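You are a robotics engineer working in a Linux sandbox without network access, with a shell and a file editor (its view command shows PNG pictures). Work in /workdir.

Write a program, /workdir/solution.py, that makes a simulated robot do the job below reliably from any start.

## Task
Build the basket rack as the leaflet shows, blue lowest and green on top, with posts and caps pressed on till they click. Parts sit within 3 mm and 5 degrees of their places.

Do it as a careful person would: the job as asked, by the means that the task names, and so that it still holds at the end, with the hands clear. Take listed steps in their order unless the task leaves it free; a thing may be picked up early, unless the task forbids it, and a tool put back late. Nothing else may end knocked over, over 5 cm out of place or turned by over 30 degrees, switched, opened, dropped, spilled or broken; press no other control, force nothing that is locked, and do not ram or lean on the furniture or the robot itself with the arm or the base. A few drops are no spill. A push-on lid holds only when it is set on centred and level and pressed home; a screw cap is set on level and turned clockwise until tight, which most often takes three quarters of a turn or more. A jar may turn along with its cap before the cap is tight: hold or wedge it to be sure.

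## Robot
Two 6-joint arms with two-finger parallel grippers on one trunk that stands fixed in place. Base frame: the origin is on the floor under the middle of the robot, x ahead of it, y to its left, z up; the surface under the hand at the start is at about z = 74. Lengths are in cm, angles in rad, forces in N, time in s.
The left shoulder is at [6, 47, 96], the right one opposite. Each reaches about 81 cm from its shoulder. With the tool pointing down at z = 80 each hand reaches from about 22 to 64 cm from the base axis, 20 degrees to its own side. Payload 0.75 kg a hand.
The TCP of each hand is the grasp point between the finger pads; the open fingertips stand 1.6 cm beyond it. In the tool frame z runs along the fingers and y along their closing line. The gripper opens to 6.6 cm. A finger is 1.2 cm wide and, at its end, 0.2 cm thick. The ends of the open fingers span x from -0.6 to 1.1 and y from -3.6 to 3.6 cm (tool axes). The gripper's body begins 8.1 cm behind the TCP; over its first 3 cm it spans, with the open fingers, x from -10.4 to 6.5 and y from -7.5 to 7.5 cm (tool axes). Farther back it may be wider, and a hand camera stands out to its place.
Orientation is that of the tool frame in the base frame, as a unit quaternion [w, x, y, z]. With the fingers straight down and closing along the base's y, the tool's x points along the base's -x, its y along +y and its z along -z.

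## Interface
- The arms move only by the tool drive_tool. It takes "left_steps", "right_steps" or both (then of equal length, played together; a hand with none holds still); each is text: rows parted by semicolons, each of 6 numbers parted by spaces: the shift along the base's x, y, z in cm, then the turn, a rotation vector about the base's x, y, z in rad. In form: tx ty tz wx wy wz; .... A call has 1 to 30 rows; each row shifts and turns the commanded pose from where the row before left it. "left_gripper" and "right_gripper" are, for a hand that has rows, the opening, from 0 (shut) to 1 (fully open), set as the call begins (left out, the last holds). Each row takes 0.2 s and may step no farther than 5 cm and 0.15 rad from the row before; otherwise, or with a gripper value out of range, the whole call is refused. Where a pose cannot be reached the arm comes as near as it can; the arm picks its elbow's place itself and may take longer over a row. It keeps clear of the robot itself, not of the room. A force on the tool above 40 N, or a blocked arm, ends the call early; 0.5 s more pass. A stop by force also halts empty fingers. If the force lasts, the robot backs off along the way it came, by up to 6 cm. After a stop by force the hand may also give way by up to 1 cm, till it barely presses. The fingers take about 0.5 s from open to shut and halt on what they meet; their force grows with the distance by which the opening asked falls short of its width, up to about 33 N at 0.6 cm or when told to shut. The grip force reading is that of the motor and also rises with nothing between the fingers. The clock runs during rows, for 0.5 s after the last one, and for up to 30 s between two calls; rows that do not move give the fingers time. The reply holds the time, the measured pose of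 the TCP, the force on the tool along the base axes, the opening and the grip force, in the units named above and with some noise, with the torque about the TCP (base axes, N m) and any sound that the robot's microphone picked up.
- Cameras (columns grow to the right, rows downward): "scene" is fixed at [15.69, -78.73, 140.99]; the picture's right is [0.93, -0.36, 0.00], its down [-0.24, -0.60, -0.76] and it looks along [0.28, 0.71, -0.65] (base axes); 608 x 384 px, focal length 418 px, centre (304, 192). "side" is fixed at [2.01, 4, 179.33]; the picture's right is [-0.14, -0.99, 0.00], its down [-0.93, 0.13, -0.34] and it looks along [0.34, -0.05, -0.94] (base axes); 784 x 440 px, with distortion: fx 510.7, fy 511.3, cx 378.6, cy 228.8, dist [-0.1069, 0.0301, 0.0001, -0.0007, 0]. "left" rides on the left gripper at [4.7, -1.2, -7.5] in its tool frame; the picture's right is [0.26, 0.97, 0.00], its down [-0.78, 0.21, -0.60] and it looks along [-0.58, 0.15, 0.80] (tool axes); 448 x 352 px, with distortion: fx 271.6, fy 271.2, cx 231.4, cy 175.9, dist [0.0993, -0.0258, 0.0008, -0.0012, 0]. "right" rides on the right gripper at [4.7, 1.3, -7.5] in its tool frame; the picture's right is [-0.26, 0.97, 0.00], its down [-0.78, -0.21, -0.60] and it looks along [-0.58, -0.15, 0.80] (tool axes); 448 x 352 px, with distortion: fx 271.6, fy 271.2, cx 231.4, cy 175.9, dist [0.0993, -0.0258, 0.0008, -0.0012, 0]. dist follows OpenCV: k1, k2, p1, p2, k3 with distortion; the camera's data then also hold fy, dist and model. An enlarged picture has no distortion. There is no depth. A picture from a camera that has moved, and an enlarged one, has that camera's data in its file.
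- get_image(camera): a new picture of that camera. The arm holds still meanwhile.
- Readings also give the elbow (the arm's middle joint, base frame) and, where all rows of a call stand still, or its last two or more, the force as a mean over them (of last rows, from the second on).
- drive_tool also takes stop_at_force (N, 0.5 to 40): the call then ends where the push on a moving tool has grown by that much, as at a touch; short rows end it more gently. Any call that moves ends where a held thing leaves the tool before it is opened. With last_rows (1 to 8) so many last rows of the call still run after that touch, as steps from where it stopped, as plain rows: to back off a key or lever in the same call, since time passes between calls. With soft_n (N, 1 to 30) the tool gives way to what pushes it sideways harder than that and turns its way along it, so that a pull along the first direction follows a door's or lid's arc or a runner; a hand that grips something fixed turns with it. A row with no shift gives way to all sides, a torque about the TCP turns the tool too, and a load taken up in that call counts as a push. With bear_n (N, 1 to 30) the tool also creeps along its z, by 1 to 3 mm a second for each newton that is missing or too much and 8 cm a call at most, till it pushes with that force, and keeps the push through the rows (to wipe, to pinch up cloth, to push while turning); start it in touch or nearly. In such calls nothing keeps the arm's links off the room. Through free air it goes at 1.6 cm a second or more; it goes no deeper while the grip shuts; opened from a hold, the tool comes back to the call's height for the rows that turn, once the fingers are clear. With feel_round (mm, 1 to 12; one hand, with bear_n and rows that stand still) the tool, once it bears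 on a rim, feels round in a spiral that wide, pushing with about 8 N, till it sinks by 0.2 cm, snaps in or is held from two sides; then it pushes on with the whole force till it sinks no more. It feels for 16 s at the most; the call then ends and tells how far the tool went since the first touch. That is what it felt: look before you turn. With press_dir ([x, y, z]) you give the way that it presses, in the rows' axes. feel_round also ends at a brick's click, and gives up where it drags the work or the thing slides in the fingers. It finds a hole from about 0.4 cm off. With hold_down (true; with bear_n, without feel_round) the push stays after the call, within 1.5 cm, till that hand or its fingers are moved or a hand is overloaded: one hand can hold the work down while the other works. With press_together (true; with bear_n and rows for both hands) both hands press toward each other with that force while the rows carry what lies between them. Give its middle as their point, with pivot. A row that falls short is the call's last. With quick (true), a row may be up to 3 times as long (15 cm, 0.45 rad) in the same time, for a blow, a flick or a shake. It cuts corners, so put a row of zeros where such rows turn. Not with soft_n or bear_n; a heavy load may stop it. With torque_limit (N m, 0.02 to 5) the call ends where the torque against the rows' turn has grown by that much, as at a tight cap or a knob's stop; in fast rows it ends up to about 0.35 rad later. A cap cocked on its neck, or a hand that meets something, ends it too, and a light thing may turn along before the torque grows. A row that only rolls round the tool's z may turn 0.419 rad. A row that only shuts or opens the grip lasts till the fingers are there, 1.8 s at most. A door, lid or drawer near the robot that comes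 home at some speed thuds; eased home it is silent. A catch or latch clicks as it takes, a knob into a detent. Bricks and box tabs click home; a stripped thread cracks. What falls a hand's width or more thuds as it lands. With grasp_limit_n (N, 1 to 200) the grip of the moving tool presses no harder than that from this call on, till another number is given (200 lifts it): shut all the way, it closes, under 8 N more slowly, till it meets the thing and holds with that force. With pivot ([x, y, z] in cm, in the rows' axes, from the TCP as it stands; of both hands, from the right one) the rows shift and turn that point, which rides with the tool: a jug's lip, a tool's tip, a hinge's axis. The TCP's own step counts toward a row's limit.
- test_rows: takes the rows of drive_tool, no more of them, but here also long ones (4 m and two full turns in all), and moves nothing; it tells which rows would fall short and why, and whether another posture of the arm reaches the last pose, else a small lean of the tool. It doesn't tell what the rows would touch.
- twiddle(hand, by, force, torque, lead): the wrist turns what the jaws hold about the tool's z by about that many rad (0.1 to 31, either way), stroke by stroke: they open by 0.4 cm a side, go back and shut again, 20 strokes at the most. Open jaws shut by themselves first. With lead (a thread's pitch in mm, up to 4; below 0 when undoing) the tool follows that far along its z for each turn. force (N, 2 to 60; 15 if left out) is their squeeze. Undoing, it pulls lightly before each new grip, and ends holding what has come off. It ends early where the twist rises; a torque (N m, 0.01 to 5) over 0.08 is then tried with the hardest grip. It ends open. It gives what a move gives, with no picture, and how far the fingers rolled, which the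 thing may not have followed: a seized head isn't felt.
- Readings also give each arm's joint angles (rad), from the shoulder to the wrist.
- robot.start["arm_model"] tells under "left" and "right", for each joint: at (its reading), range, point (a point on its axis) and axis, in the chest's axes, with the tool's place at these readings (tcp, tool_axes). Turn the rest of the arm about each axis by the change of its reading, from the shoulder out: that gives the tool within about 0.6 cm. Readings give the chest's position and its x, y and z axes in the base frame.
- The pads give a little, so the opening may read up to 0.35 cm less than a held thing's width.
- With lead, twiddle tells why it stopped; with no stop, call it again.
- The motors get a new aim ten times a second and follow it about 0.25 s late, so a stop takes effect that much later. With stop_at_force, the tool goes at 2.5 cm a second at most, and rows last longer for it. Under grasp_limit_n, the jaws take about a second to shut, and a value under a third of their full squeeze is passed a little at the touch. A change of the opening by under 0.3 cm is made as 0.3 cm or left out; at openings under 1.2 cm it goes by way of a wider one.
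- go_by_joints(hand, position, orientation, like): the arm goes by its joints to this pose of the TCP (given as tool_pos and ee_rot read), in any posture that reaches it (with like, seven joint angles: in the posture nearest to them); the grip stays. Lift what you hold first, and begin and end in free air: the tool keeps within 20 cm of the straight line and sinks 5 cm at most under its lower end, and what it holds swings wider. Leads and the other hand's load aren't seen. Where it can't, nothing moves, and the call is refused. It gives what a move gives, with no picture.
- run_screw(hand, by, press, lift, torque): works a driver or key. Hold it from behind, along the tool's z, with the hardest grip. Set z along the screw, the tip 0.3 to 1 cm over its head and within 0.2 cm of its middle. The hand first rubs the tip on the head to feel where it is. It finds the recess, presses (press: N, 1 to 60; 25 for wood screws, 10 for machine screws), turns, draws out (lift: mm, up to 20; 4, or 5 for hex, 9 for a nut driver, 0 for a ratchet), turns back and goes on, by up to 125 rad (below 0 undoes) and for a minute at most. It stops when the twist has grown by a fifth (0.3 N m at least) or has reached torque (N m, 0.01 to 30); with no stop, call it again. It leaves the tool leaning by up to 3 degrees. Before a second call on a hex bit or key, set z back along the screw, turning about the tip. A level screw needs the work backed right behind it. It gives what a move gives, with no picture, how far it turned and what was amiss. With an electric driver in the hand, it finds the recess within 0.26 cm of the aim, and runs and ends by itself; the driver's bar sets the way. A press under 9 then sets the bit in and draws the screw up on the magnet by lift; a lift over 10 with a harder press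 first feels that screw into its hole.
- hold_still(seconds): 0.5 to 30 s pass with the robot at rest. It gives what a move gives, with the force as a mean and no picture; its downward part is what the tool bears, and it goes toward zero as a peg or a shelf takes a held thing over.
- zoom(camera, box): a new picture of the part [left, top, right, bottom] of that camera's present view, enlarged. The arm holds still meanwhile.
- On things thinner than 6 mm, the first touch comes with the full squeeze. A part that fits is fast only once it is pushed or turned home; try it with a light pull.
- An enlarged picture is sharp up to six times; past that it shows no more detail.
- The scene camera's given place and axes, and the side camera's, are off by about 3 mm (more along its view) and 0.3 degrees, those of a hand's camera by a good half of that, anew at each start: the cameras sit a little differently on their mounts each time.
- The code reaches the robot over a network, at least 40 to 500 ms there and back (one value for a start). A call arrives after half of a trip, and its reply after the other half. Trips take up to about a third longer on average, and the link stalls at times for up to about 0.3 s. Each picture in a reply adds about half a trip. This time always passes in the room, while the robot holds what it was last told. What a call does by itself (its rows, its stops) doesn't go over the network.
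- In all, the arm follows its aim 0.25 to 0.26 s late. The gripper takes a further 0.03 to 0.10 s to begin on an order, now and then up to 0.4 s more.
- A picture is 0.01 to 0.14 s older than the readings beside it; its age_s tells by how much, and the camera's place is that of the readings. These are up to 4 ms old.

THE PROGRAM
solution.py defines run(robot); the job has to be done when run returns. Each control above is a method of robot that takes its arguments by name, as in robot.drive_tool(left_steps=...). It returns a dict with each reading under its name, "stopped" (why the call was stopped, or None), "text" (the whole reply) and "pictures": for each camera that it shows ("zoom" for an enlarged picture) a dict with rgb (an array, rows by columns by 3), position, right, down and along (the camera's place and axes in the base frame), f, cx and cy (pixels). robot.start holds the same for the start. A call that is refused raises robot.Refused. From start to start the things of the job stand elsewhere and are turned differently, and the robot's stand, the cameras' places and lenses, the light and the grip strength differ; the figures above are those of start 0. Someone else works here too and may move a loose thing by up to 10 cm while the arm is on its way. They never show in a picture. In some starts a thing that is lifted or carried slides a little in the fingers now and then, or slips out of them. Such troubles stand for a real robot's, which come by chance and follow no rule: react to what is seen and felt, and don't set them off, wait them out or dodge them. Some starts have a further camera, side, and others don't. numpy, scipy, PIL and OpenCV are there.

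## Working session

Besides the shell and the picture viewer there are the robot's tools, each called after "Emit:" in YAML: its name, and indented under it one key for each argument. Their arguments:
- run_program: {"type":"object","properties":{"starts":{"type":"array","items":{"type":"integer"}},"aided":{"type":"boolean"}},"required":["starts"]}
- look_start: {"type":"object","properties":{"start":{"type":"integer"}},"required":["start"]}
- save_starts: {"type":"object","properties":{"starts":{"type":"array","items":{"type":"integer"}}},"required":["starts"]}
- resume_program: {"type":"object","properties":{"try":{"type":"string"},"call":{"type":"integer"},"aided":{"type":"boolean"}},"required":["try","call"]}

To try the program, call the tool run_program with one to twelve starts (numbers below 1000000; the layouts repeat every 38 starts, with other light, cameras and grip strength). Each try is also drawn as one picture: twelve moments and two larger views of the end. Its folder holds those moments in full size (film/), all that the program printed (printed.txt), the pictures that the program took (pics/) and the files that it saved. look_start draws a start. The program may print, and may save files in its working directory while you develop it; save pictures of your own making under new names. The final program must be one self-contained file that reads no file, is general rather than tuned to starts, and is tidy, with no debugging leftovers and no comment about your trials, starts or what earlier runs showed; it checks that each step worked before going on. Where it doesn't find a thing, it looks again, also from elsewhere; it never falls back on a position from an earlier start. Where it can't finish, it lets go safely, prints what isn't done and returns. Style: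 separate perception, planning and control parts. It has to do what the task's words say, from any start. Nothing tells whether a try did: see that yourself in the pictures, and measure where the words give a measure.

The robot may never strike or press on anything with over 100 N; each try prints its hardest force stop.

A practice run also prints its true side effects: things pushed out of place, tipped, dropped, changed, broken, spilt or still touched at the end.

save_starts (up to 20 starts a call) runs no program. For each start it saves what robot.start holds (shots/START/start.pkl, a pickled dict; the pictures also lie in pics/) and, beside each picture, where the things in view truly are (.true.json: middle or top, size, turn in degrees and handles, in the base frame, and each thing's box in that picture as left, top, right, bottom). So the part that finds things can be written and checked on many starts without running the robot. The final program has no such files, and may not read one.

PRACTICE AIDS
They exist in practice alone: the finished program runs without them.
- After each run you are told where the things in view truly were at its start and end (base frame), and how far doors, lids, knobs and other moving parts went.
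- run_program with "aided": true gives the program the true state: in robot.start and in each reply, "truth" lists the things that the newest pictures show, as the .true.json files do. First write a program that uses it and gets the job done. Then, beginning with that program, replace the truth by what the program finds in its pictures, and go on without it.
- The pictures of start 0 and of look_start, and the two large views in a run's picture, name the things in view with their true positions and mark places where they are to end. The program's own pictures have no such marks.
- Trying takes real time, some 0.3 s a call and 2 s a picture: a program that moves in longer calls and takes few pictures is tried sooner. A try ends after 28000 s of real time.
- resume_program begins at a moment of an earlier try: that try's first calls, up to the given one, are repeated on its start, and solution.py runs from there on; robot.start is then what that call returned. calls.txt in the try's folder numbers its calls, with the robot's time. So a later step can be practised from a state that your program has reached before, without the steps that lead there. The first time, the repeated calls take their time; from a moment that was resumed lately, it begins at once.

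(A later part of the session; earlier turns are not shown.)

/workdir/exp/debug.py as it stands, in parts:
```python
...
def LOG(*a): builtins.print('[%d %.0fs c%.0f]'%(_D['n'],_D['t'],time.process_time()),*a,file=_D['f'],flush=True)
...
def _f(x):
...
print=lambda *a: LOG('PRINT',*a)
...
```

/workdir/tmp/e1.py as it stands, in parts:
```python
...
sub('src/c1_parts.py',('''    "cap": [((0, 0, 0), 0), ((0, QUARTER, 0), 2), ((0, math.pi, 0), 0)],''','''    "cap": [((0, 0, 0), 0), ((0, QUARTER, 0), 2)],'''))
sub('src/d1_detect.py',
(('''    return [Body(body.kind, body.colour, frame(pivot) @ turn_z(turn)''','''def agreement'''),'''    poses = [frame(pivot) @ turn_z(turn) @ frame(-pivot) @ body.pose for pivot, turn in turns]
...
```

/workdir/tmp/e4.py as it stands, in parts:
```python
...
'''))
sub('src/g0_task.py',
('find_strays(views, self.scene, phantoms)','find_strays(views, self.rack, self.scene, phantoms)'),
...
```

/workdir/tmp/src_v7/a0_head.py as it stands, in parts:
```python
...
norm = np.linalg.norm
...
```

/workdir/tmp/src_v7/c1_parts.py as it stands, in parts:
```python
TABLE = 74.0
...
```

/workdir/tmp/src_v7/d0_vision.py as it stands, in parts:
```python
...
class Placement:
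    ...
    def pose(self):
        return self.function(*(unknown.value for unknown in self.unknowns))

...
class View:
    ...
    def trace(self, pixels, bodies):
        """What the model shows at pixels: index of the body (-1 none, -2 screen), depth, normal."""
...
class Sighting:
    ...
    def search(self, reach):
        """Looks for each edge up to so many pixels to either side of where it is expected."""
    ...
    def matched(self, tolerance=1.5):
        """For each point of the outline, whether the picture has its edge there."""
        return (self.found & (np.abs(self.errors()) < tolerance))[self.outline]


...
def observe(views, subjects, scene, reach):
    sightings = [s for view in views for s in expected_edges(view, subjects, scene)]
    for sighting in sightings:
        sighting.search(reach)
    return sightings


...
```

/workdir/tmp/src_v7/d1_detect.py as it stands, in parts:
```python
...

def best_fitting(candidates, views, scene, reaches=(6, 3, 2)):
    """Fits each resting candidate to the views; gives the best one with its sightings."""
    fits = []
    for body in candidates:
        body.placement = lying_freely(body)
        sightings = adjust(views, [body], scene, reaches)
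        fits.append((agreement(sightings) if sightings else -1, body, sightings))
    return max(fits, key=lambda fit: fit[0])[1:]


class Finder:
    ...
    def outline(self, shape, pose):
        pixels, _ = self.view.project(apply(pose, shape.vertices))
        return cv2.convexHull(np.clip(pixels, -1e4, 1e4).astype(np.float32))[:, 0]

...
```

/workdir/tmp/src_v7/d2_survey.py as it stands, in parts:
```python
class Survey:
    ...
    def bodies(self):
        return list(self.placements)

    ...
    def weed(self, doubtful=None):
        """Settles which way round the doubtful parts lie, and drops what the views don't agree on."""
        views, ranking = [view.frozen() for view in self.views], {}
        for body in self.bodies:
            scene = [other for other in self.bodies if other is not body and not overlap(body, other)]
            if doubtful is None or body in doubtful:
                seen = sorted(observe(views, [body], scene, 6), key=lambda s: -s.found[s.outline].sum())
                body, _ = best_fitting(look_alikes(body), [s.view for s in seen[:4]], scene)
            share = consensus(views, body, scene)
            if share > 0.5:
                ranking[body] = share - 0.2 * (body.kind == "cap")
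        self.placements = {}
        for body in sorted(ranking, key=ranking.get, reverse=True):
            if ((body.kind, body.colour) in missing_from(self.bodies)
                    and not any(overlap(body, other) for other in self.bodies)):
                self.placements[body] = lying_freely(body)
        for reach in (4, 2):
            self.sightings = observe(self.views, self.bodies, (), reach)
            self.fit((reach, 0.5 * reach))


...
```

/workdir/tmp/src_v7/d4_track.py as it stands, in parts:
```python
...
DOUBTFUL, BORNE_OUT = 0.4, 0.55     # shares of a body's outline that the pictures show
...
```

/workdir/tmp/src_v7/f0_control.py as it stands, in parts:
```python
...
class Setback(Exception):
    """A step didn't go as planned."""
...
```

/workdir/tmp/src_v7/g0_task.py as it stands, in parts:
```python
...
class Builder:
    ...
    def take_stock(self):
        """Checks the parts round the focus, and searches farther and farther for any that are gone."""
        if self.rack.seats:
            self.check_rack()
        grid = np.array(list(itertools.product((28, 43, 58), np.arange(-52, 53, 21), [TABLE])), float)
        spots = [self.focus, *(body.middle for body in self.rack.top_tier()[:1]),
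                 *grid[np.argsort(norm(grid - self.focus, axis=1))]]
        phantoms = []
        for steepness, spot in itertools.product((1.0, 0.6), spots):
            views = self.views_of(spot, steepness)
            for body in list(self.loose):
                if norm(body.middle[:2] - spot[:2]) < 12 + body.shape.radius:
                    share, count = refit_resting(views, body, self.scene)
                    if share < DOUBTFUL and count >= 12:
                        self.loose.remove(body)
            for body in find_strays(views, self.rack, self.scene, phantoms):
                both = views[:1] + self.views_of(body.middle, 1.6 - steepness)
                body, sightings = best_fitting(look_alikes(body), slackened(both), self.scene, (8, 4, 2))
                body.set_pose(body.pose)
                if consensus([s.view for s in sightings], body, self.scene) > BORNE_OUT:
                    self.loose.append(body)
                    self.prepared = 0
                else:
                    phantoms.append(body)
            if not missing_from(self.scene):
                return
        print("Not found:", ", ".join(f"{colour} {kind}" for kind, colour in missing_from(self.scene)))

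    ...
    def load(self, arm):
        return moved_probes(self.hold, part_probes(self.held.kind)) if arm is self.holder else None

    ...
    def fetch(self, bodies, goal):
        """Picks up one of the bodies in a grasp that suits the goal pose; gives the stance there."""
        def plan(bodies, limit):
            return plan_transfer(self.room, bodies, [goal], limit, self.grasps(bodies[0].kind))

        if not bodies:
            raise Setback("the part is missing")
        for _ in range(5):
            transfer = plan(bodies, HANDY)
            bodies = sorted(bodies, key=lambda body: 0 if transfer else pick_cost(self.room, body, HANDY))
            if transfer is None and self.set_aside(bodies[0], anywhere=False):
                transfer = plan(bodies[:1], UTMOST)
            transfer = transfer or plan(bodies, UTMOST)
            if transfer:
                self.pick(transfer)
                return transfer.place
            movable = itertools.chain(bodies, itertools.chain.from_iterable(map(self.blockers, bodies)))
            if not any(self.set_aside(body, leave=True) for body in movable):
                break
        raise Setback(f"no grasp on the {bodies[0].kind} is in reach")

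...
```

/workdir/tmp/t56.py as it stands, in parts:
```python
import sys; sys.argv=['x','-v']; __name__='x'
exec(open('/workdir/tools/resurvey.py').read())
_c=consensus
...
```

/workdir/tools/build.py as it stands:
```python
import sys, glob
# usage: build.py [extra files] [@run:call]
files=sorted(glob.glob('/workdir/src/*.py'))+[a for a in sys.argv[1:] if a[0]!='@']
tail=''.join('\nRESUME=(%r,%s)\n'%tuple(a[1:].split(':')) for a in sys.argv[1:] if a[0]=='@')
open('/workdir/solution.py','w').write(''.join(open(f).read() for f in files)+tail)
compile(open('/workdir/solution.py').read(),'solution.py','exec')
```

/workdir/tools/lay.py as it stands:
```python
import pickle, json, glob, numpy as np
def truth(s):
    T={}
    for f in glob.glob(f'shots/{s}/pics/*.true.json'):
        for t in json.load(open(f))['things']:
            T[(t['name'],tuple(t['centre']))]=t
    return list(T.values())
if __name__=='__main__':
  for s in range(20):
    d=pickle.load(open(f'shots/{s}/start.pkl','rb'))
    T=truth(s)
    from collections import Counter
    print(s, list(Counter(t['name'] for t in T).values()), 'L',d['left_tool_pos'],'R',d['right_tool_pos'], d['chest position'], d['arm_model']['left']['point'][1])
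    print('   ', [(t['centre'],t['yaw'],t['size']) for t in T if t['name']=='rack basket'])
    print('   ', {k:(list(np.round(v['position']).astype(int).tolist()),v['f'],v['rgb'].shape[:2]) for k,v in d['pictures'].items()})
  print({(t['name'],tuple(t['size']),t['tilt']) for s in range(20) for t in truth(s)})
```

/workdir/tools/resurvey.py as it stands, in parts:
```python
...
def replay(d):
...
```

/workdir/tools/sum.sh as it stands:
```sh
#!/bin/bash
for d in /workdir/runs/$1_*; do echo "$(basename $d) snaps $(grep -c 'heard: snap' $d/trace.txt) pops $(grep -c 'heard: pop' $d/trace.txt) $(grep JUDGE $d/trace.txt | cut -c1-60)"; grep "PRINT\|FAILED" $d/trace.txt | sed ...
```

View /workdir/tmp/a.png

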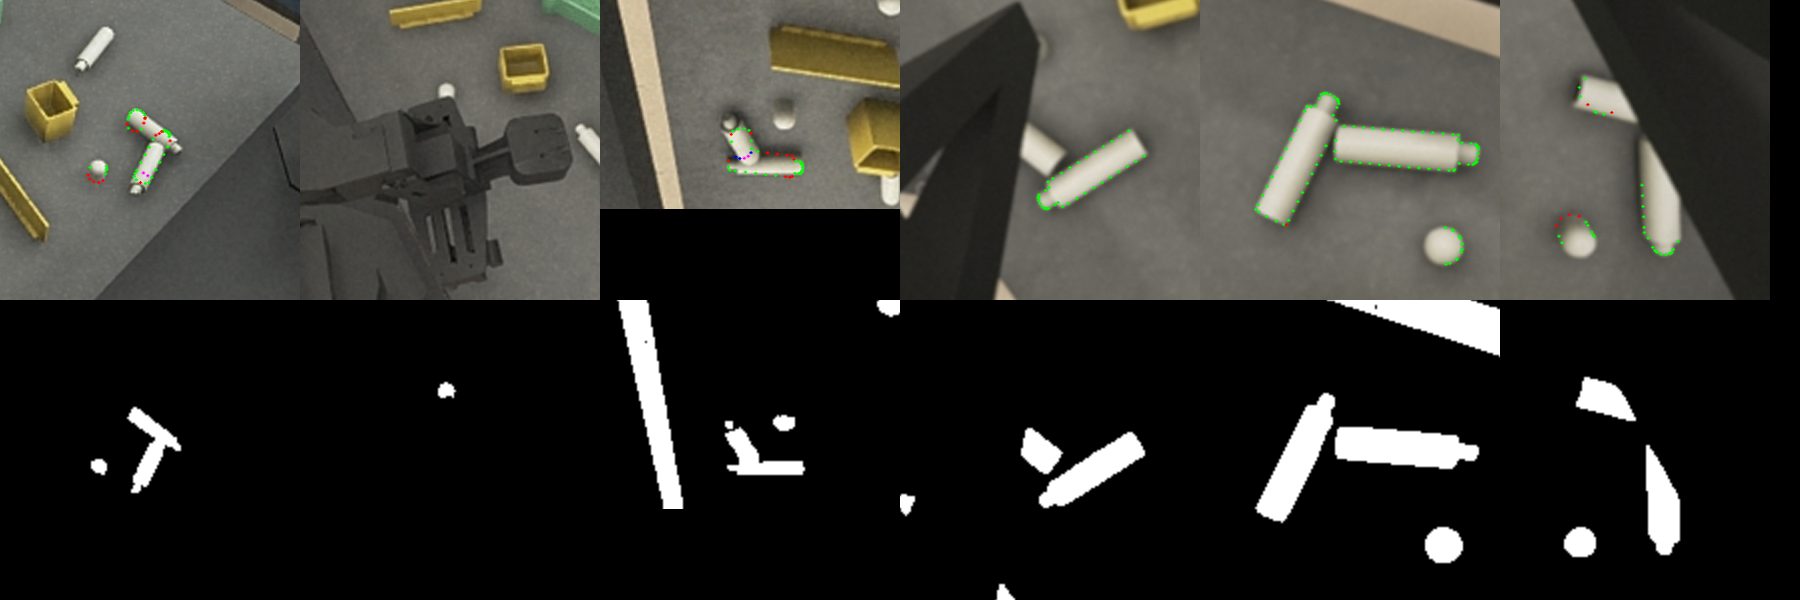

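```bash
cd /workdir; cat > tmp/st.py <<'E'
import sys; A=sys.argv[1:]; sys.argv=['x']; __name__='x'
exec(open('/workdir/tools/resurvey.py').read())
_c=consensus; REC=[]
def consensus(views,body,scene):
    r=_c(views,body,scene)
    ss=[s for s in observe(views,[body],scene,2) if s.outline.sum()>=4]
    REC.append((cur,body.kind,body.middle,r,[(s.view.name,s.matched(),s.points[s.outline],s.tangents[s.outline]) for s in ss]))
    return r
out=[]
for cur in A[1:]:
    REC.clear()
    try: S,T=replay(cur)
    except Exception as e: print(cur,repr(e)); continue
    for r in REC: out.append((*r,min([norm(r[2]-t.middle) for t in T if t.kind==r[1]]+[99]),len(T)))
pickle.dump(out,open(A[0],'wb'))
E
(timeout 560 python tmp/st.py tmp/s1.pkl runs/020_* runs/018_* runs/015_start[0-5] > tmp/o1 2>&1 & timeout 560 python tmp/st.py tmp/s2.pkl runs/019_* runs/017_* runs/015_start[6-9] runs/015_start1? > tmp/o2 2>&1; wait); cat tmp/o1 tmp/o2 | sed -E 's/turned.*not found/nf/' | grep -v "nf \[\] \[\]" | cut -c1-150; cat tmp/o1 tmp/o2 | wc -l
```

```text
020_start51 6.1s 17 nf ['divider(23,-2)'] [('divider', 'yellow')] maxerr 0.18
018_start17 10.5s 18 nf ['cap(22,-25)'] [] maxerr 0.29
019_start51 5.8s 17 nf ['divider(23,-2)'] [('divider', 'yellow')] maxerr 0.18
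017_start17 9.9s 18 nf ['cap(22,-25)'] [] maxerr 0.28
60
```

```bash
cd /workdir; cat > tmp/an.py <<'E'
import pickle,numpy as np
R=pickle.load(open('tmp/s1.pkl','rb'))+pickle.load(open('tmp/s2.pkl','rb'))
def shares(r): return sorted([m.mean() for _,m,_,_ in r[4] if len(m)>=8],reverse=True)
def old(r): return r[3]
def top2(r):
    s=sorted([m.sum()/(len(m)+2) for _,m,_,_ in r[4] if len(m)>=8],reverse=True); return np.mean(s[:2]) if len(s)>1 else 0
def half(r):
    s=shares(r); return np.mean(s[:max(2,(len(s)+1)//2)]) if len(s)>1 else 0
def mix(r): return (old(r)+top2(r))/2
for kind in ('post','cap','cup','divider','basket'):
    T=[r for r in R if r[1]==kind and r[5]<0.9]; F=[r for r in R if r[1]==kind and r[5]>=0.9]
    print(kind,len(T),len(F))
    for fn in (old,top2,half,mix):
        t=sorted(T,key=fn)[:4]; f=sorted(F,key=fn)[::-1][:5]
        print('  %5s'%fn.__name__,'true',' '.join('%.2f'%fn(r) for r in t),' false',' '.join('%.2f(%s %.0f,%.0f)'%(fn(r),r[0][14:],*r[2][:2]) for r in f))
E
python tmp/an.py; grep -h "start17 " tmp/o1 tmp/o2; grep -h "survey 1" runs/01[78]_start17/trace.txt | grep -o "cap([^)]*)" | tr '\n' ' '; grep -h JUDGE runs/01[78]_start17/trace.txt | cut -c1-70
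```

```text
post 525 104
    old true 0.63 0.64 0.65 0.67  false 0.95(43 36,34) 0.93(43 68,22) 0.93(15 44,-49) 0.90(15 61,-21) 0.89(15 41,24)
   top2 true 0.72 0.84 0.86 0.87  false 0.96(15 33,19) 0.95(43 68,22) 0.95(43 36,34) 0.94(15 44,-49) 0.94(15 41,24)
   half true 0.72 0.87 0.88 0.88  false 1.00(43 68,22) 1.00(15 33,19) 0.99(43 36,34) 0.99(15 44,-49) 0.97(15 61,-21)
    mix true 0.68 0.78 0.80 0.80  false 0.95(43 36,34) 0.94(43 68,22) 0.93(15 44,-49) 0.91(15 41,24) 0.91(15 61,-21)
cap 127 176
    old true 0.38 0.39 0.42 0.43  false 0.93(40 52,-33) 0.93(40 52,-33) 0.92(80 52,6) 0.91(40 52,-33) 0.90(40 53,-27)
   top2 true 0.59 0.59 0.59 0.62  false 0.91(49 41,-15) 0.91(87 41,-15) 0.91(84 43,-16) 0.91(11 42,-15) 0.91(8 44,-16)
   half true 0.63 0.63 0.64 0.66  false 1.00(16 37,10) 1.00(56 49,-9) 1.00(49 41,-15) 1.00(49 45,-25) 1.00(46 43,-16)
    mix true 0.48 0.49 0.51 0.53  false 0.91(40 52,-33) 0.90(84 43,-16) 0.90(56 49,-9) 0.90(40 53,-27) 0.90(40 53,-27)
cup 132 2
    old true 0.70 0.82 0.82 0.84  false 0.89(15 33,34) 0.78(15 42,-37)
   top2 true 0.86 0.87 0.88 0.90  false 0.95(15 33,34) 0.93(15 42,-37)
   half true 0.87 0.88 0.89 0.91  false 0.97(15 33,34) 0.95(15 42,-37)
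    mix true 0.78 0.85 0.87 0.87  false 0.92(15 33,34) 0.85(15 42,-37)
divider 64 1
    old true 0.79 0.80 0.81 0.83  false 0.86(15 35,-9)
   top2 true 0.86 0.91 0.91 0.91  false 0.94(15 35,-9)
   half true 0.88 0.91 0.92 0.93  false 0.98(15 35,-9)
    mix true 0.86 0.86 0.87 0.87  false 0.90(15 35,-9)
basket 198 3
    old true 0.87 0.89 0.91 0.91  false 0.97(15 55,23) 0.92(15 52,-6) 0.90(15 62,-43)
   top2 true 0.95 0.95 0.95 0.95  false 0.97(15 55,23) 0.97(15 52,-6) 0.93(15 62,-43)
   half true 0.97 0.97 0.97 0.97  false 0.99(15 55,23) 0.99(15 52,-6) 0.96(15 62,-43)
    mix true 0.91 0.93 0.94 0.94  false 0.97(15 55,23) 0.95(15 52,-6) 0.91(15 62,-43)
018_start17 10.5s 18 turned [] postponed 0 dropped ['cap(29,-17)', 'post(80,-60)', 'post(77,-62)', 'cap(18,-20)', 'cap(23,-25)'] not found ['cap(22,-25)'] [] maxerr 0.29
017_start17 9.9s 18 turned [] postponed 0 dropped ['cap(29,-17)', 'cap(45,-23)', 'cap(18,-20)', 'cap(23,-25)'] not found ['cap(22,-25)'] [] maxerr 0.28
cap(27.2,-2.1,75.2) cap(25.8,-44.4,75.2) cap(22.6,-25.0,75.2) cap(26.6,-25.8,75.2) cap(25.8,-44.4,75.2) cap(27.2,-2.1,75.2) cap(26.6,-25.8,75.2) cap(22.6,-25.1,75.2) [900 972s c55] JUDGE 17 PASS ['basket 2.0mm 0deg tilt0', 'post 1.9mm 0
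[370 469s c38] JUDGE 17 FAIL ['cup 435.9mm 132deg tilt0', 'basket 271.
```

```bash
cd /workdir; cat > tmp/an.py <<'E'
import pickle,numpy as np,re
R=pickle.load(open('tmp/s1.pkl','rb'))+pickle.load(open('tmp/s2.pkl','rb'))
fin={}
for d in {r[0] for r in R}:
    l=[l for l in open(d+'/trace.txt') if re.search(r'survey 1\d',l)][0]
    fin[d]=[(k,np.array([float(x),float(y)])) for k,x,y in re.findall(r'(\w+)\(([-\d.]+),([-\d.]+),',l)]
fin['runs/020_start56']=[f for f in fin['runs/020_start56'] if f[1][0]>19]
def real(r): return r[5]<0.9 or any(k==r[1] and np.linalg.norm(p-r[2][:2])<1.2 for k,p in fin[r[0]])
def atpost(r): return r[1]=='cap' and any(k=='post' and np.linalg.norm(p-r[2][:2])<4.5 for k,p in fin[r[0]])
def shares(r): return sorted([m.mean() for _,m,_,_ in r[4] if len(m)>=8],reverse=True)
def old(r): return r[3]
def top2(r):
    s=sorted([m.sum()/(len(m)+2) for _,m,_,_ in r[4] if len(m)>=8],reverse=True); return np.mean(s[:2]) if len(s)>1 else 0
def half(r):
    s=shares(r); return np.mean(s[:max(2,(len(s)+1)//2)]) if len(s)>1 else 0
def mix(r): return (old(r)+top2(r))/2
for kind in ('post','cap'):
    T=[r for r in R if r[1]==kind and real(r)]; F=[r for r in R if r[1]==kind and not real(r) and not atpost(r)]
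    print(kind,len(T),len(F))
    for fn in (old,top2,half,mix):
        t=sorted(T,key=fn)[:6]; f=sorted(F,key=fn)[::-1][:6]
        print('  %5s'%fn.__name__,'true',' '.join('%.2f(%s %.0f,%.0f)'%(fn(r),r[0][14:],*r[2][:2]) for r in t),'\n        false',' '.join('%.2f(%s %.0f,%.0f)'%(fn(r),r[0][14:],*r[2][:2]) for r in f))
E
python tmp/an.py
```

```text
post 535 94
    old true 0.63(56 29,-39) 0.64(10 51,11) 0.65(56 29,-39) 0.67(15 36,-52) 0.67(47 27,-41) 0.72(3 35,-40) 
        false 0.67(17 77,-62) 0.65(80 69,4) 0.65(81 72,40) 0.64(9 72,-53) 0.63(81 73,36) 0.62(77 78,-54)
   top2 true 0.72(10 51,11) 0.84(2 38,6) 0.86(52 62,-4) 0.87(52 38,-5) 0.87(12 35,46) 0.87(43 61,-23) 
        false 0.73(81 72,40) 0.72(80 69,4) 0.70(48 68,9) 0.70(16 40,11) 0.69(51 18,-48) 0.67(48 68,11)
   half true 0.72(10 51,11) 0.87(56 29,-39) 0.88(52 62,-4) 0.88(2 38,6) 0.88(18 32,16) 0.89(52 38,-5) 
        false 0.80(51 18,-48) 0.79(55 19,-50) 0.79(57 19,-45) 0.78(80 69,4) 0.78(81 73,36) 0.76(81 72,40)
    mix true 0.68(10 51,11) 0.78(15 36,-52) 0.78(56 29,-39) 0.80(56 29,-39) 0.80(47 27,-41) 0.83(52 38,-5) 
        false 0.69(81 72,40) 0.69(80 69,4) 0.65(81 73,36) 0.65(48 68,9) 0.64(17 77,-62) 0.64(48 68,11)
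cap 264 24
    old true 0.38(17 23,-25) 0.39(17 23,-25) 0.42(17 23,-25) 0.43(17 23,-25) 0.61(45 26,-32) 0.62(40 31,-25) 
        false 0.54(17 78,-52) 0.53(17 80,-65) 0.47(45 18,-20) 0.47(17 78,-52) 0.37(10 68,7) 0.36(10 68,7)
   top2 true 0.59(17 23,-25) 0.59(17 23,-25) 0.59(17 23,-25) 0.62(17 23,-25) 0.67(47 34,-15) 0.68(52 30,-3) 
        false 0.57(45 18,-20) 0.53(4 69,0) 0.50(17 78,-52) 0.49(47 73,-42) 0.48(17 80,-65) 0.47(17 18,-20)
   half true 0.63(17 23,-25) 0.63(17 23,-25) 0.64(17 23,-25) 0.66(17 23,-25) 0.72(55 23,-25) 0.72(47 34,-15) 
        false 0.71(45 18,-20) 0.55(17 78,-52) 0.54(47 73,-42) 0.54(4 69,0) 0.53(17 80,-65) 0.50(56 78,-41)
    mix true 0.48(17 23,-25) 0.49(17 23,-25) 0.51(17 23,-25) 0.53(17 23,-25) 0.67(47 34,-15) 0.68(55 23,-25) 
        false 0.52(45 18,-20) 0.52(17 78,-52) 0.50(17 80,-65) 0.46(17 78,-52) 0.44(4 69,0) 0.40(10 68,7)
```

```bash
cd /workdir; grep -n consensus src/*.py exp/*.py tools/*.py | cut -c1-140; cat > tmp/e.py <<'E'
import sys; sys.path.insert(0,'tools'); from ed import sub
sub('src/d1_detect.py',
(("def consensus(","def best_fitting"),'''def credit(views, body, scene):
    """Above zero if the two views that show a body best leave no doubt that it is there.

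    A pale strip on the table has the sides of a post, so more is asked of posts there.
    """
    shares = sorted(s.matched().sum() / (s.outline.sum() + 2)
                    for s in observe(views, [body], scene, 2) if s.outline.sum() >= 8)
    return sum(shares[-2:]) / 2 - (0.75 if body.kind == "post" and body.pose[2, 3] < TABLE + 2 else 0.55)


'''))
sub('src/d2_survey.py',
("""            share = consensus(views, body, scene)
            if share > 0.5:
                ranking[body] = share - 0.2 * (body.kind == "cap")
""","""            if (surplus := credit(views, body, scene)) > 0:
                ranking[body] = body.kind != "cap", surplus
"""))
sub('src/g0_task.py',
("if consensus([s.view for s in sightings], body, self.scene) > BORNE_OUT:","if credit([s.view for s in sightings], body, self.scene) > 0:"),
("""        raise Setback(f"no grasp on""","""        self.focus = bodies[0].middle
        raise Setback(f"no grasp on"""))
E
python tmp/e.py; cat >> exp/debug.py <<'E'

_credit0=credit
def credit(views,body,scene):
    r=_credit0(views,body,scene)
    if len(views)<6: LOG('credit',_f(body),'%.2f'%r)
    return r
E
(timeout 570 python tools/resurvey.py runs/020_* runs/018_* runs/015_start[0-5] > tmp/o1 2>&1 & timeout 570 python tools/resurvey.py runs/019_* runs/017_* runs/015_start[6-9] runs/015_start1? > tmp/o2 2>&1; wait); cat tmp/o1 tmp/o2 | sed -E 's/turned.*not found/nf/' | grep -v " 18 nf \[\] \[\]" | cut -c1-150; cat tmp/o1 tmp/o2 | wc -l
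```

```text
src/d1_detect.py:36:def consensus(views, body, scene):
src/d2_survey.py:80:            share = consensus(views, body, scene)
src/g0_task.py:151:                if consensus([s.view for s in sightings], body, self.scene) > BORNE_OUT:
020_start51 5.6s 17 nf ['divider(23,-2)'] [('divider', 'yellow')] maxerr 0.18
019_start51 5.5s 17 nf ['divider(23,-2)'] [('divider', 'yellow')] maxerr 0.18
60
```

```bash
cd /workdir; python tools/build.py exp/debug.py exp/trouble.py && python tools/smoke.py | tail -2; rm -rf tmp/src_v8; cp -r src tmp/src_v8; grep -n "^def LOG\|^def _f" exp/debug.py
```

```text
[4 0s c0] PRINT Setback: the right arm refused: stub
undefined: set()
7:def LOG(*a): builtins.print('[%d %.0fs c%.0f]'%(_D['n'],_D['t'],time.process_time()),*a,file=_D['f'],flush=True)
19:def _f(x):
```

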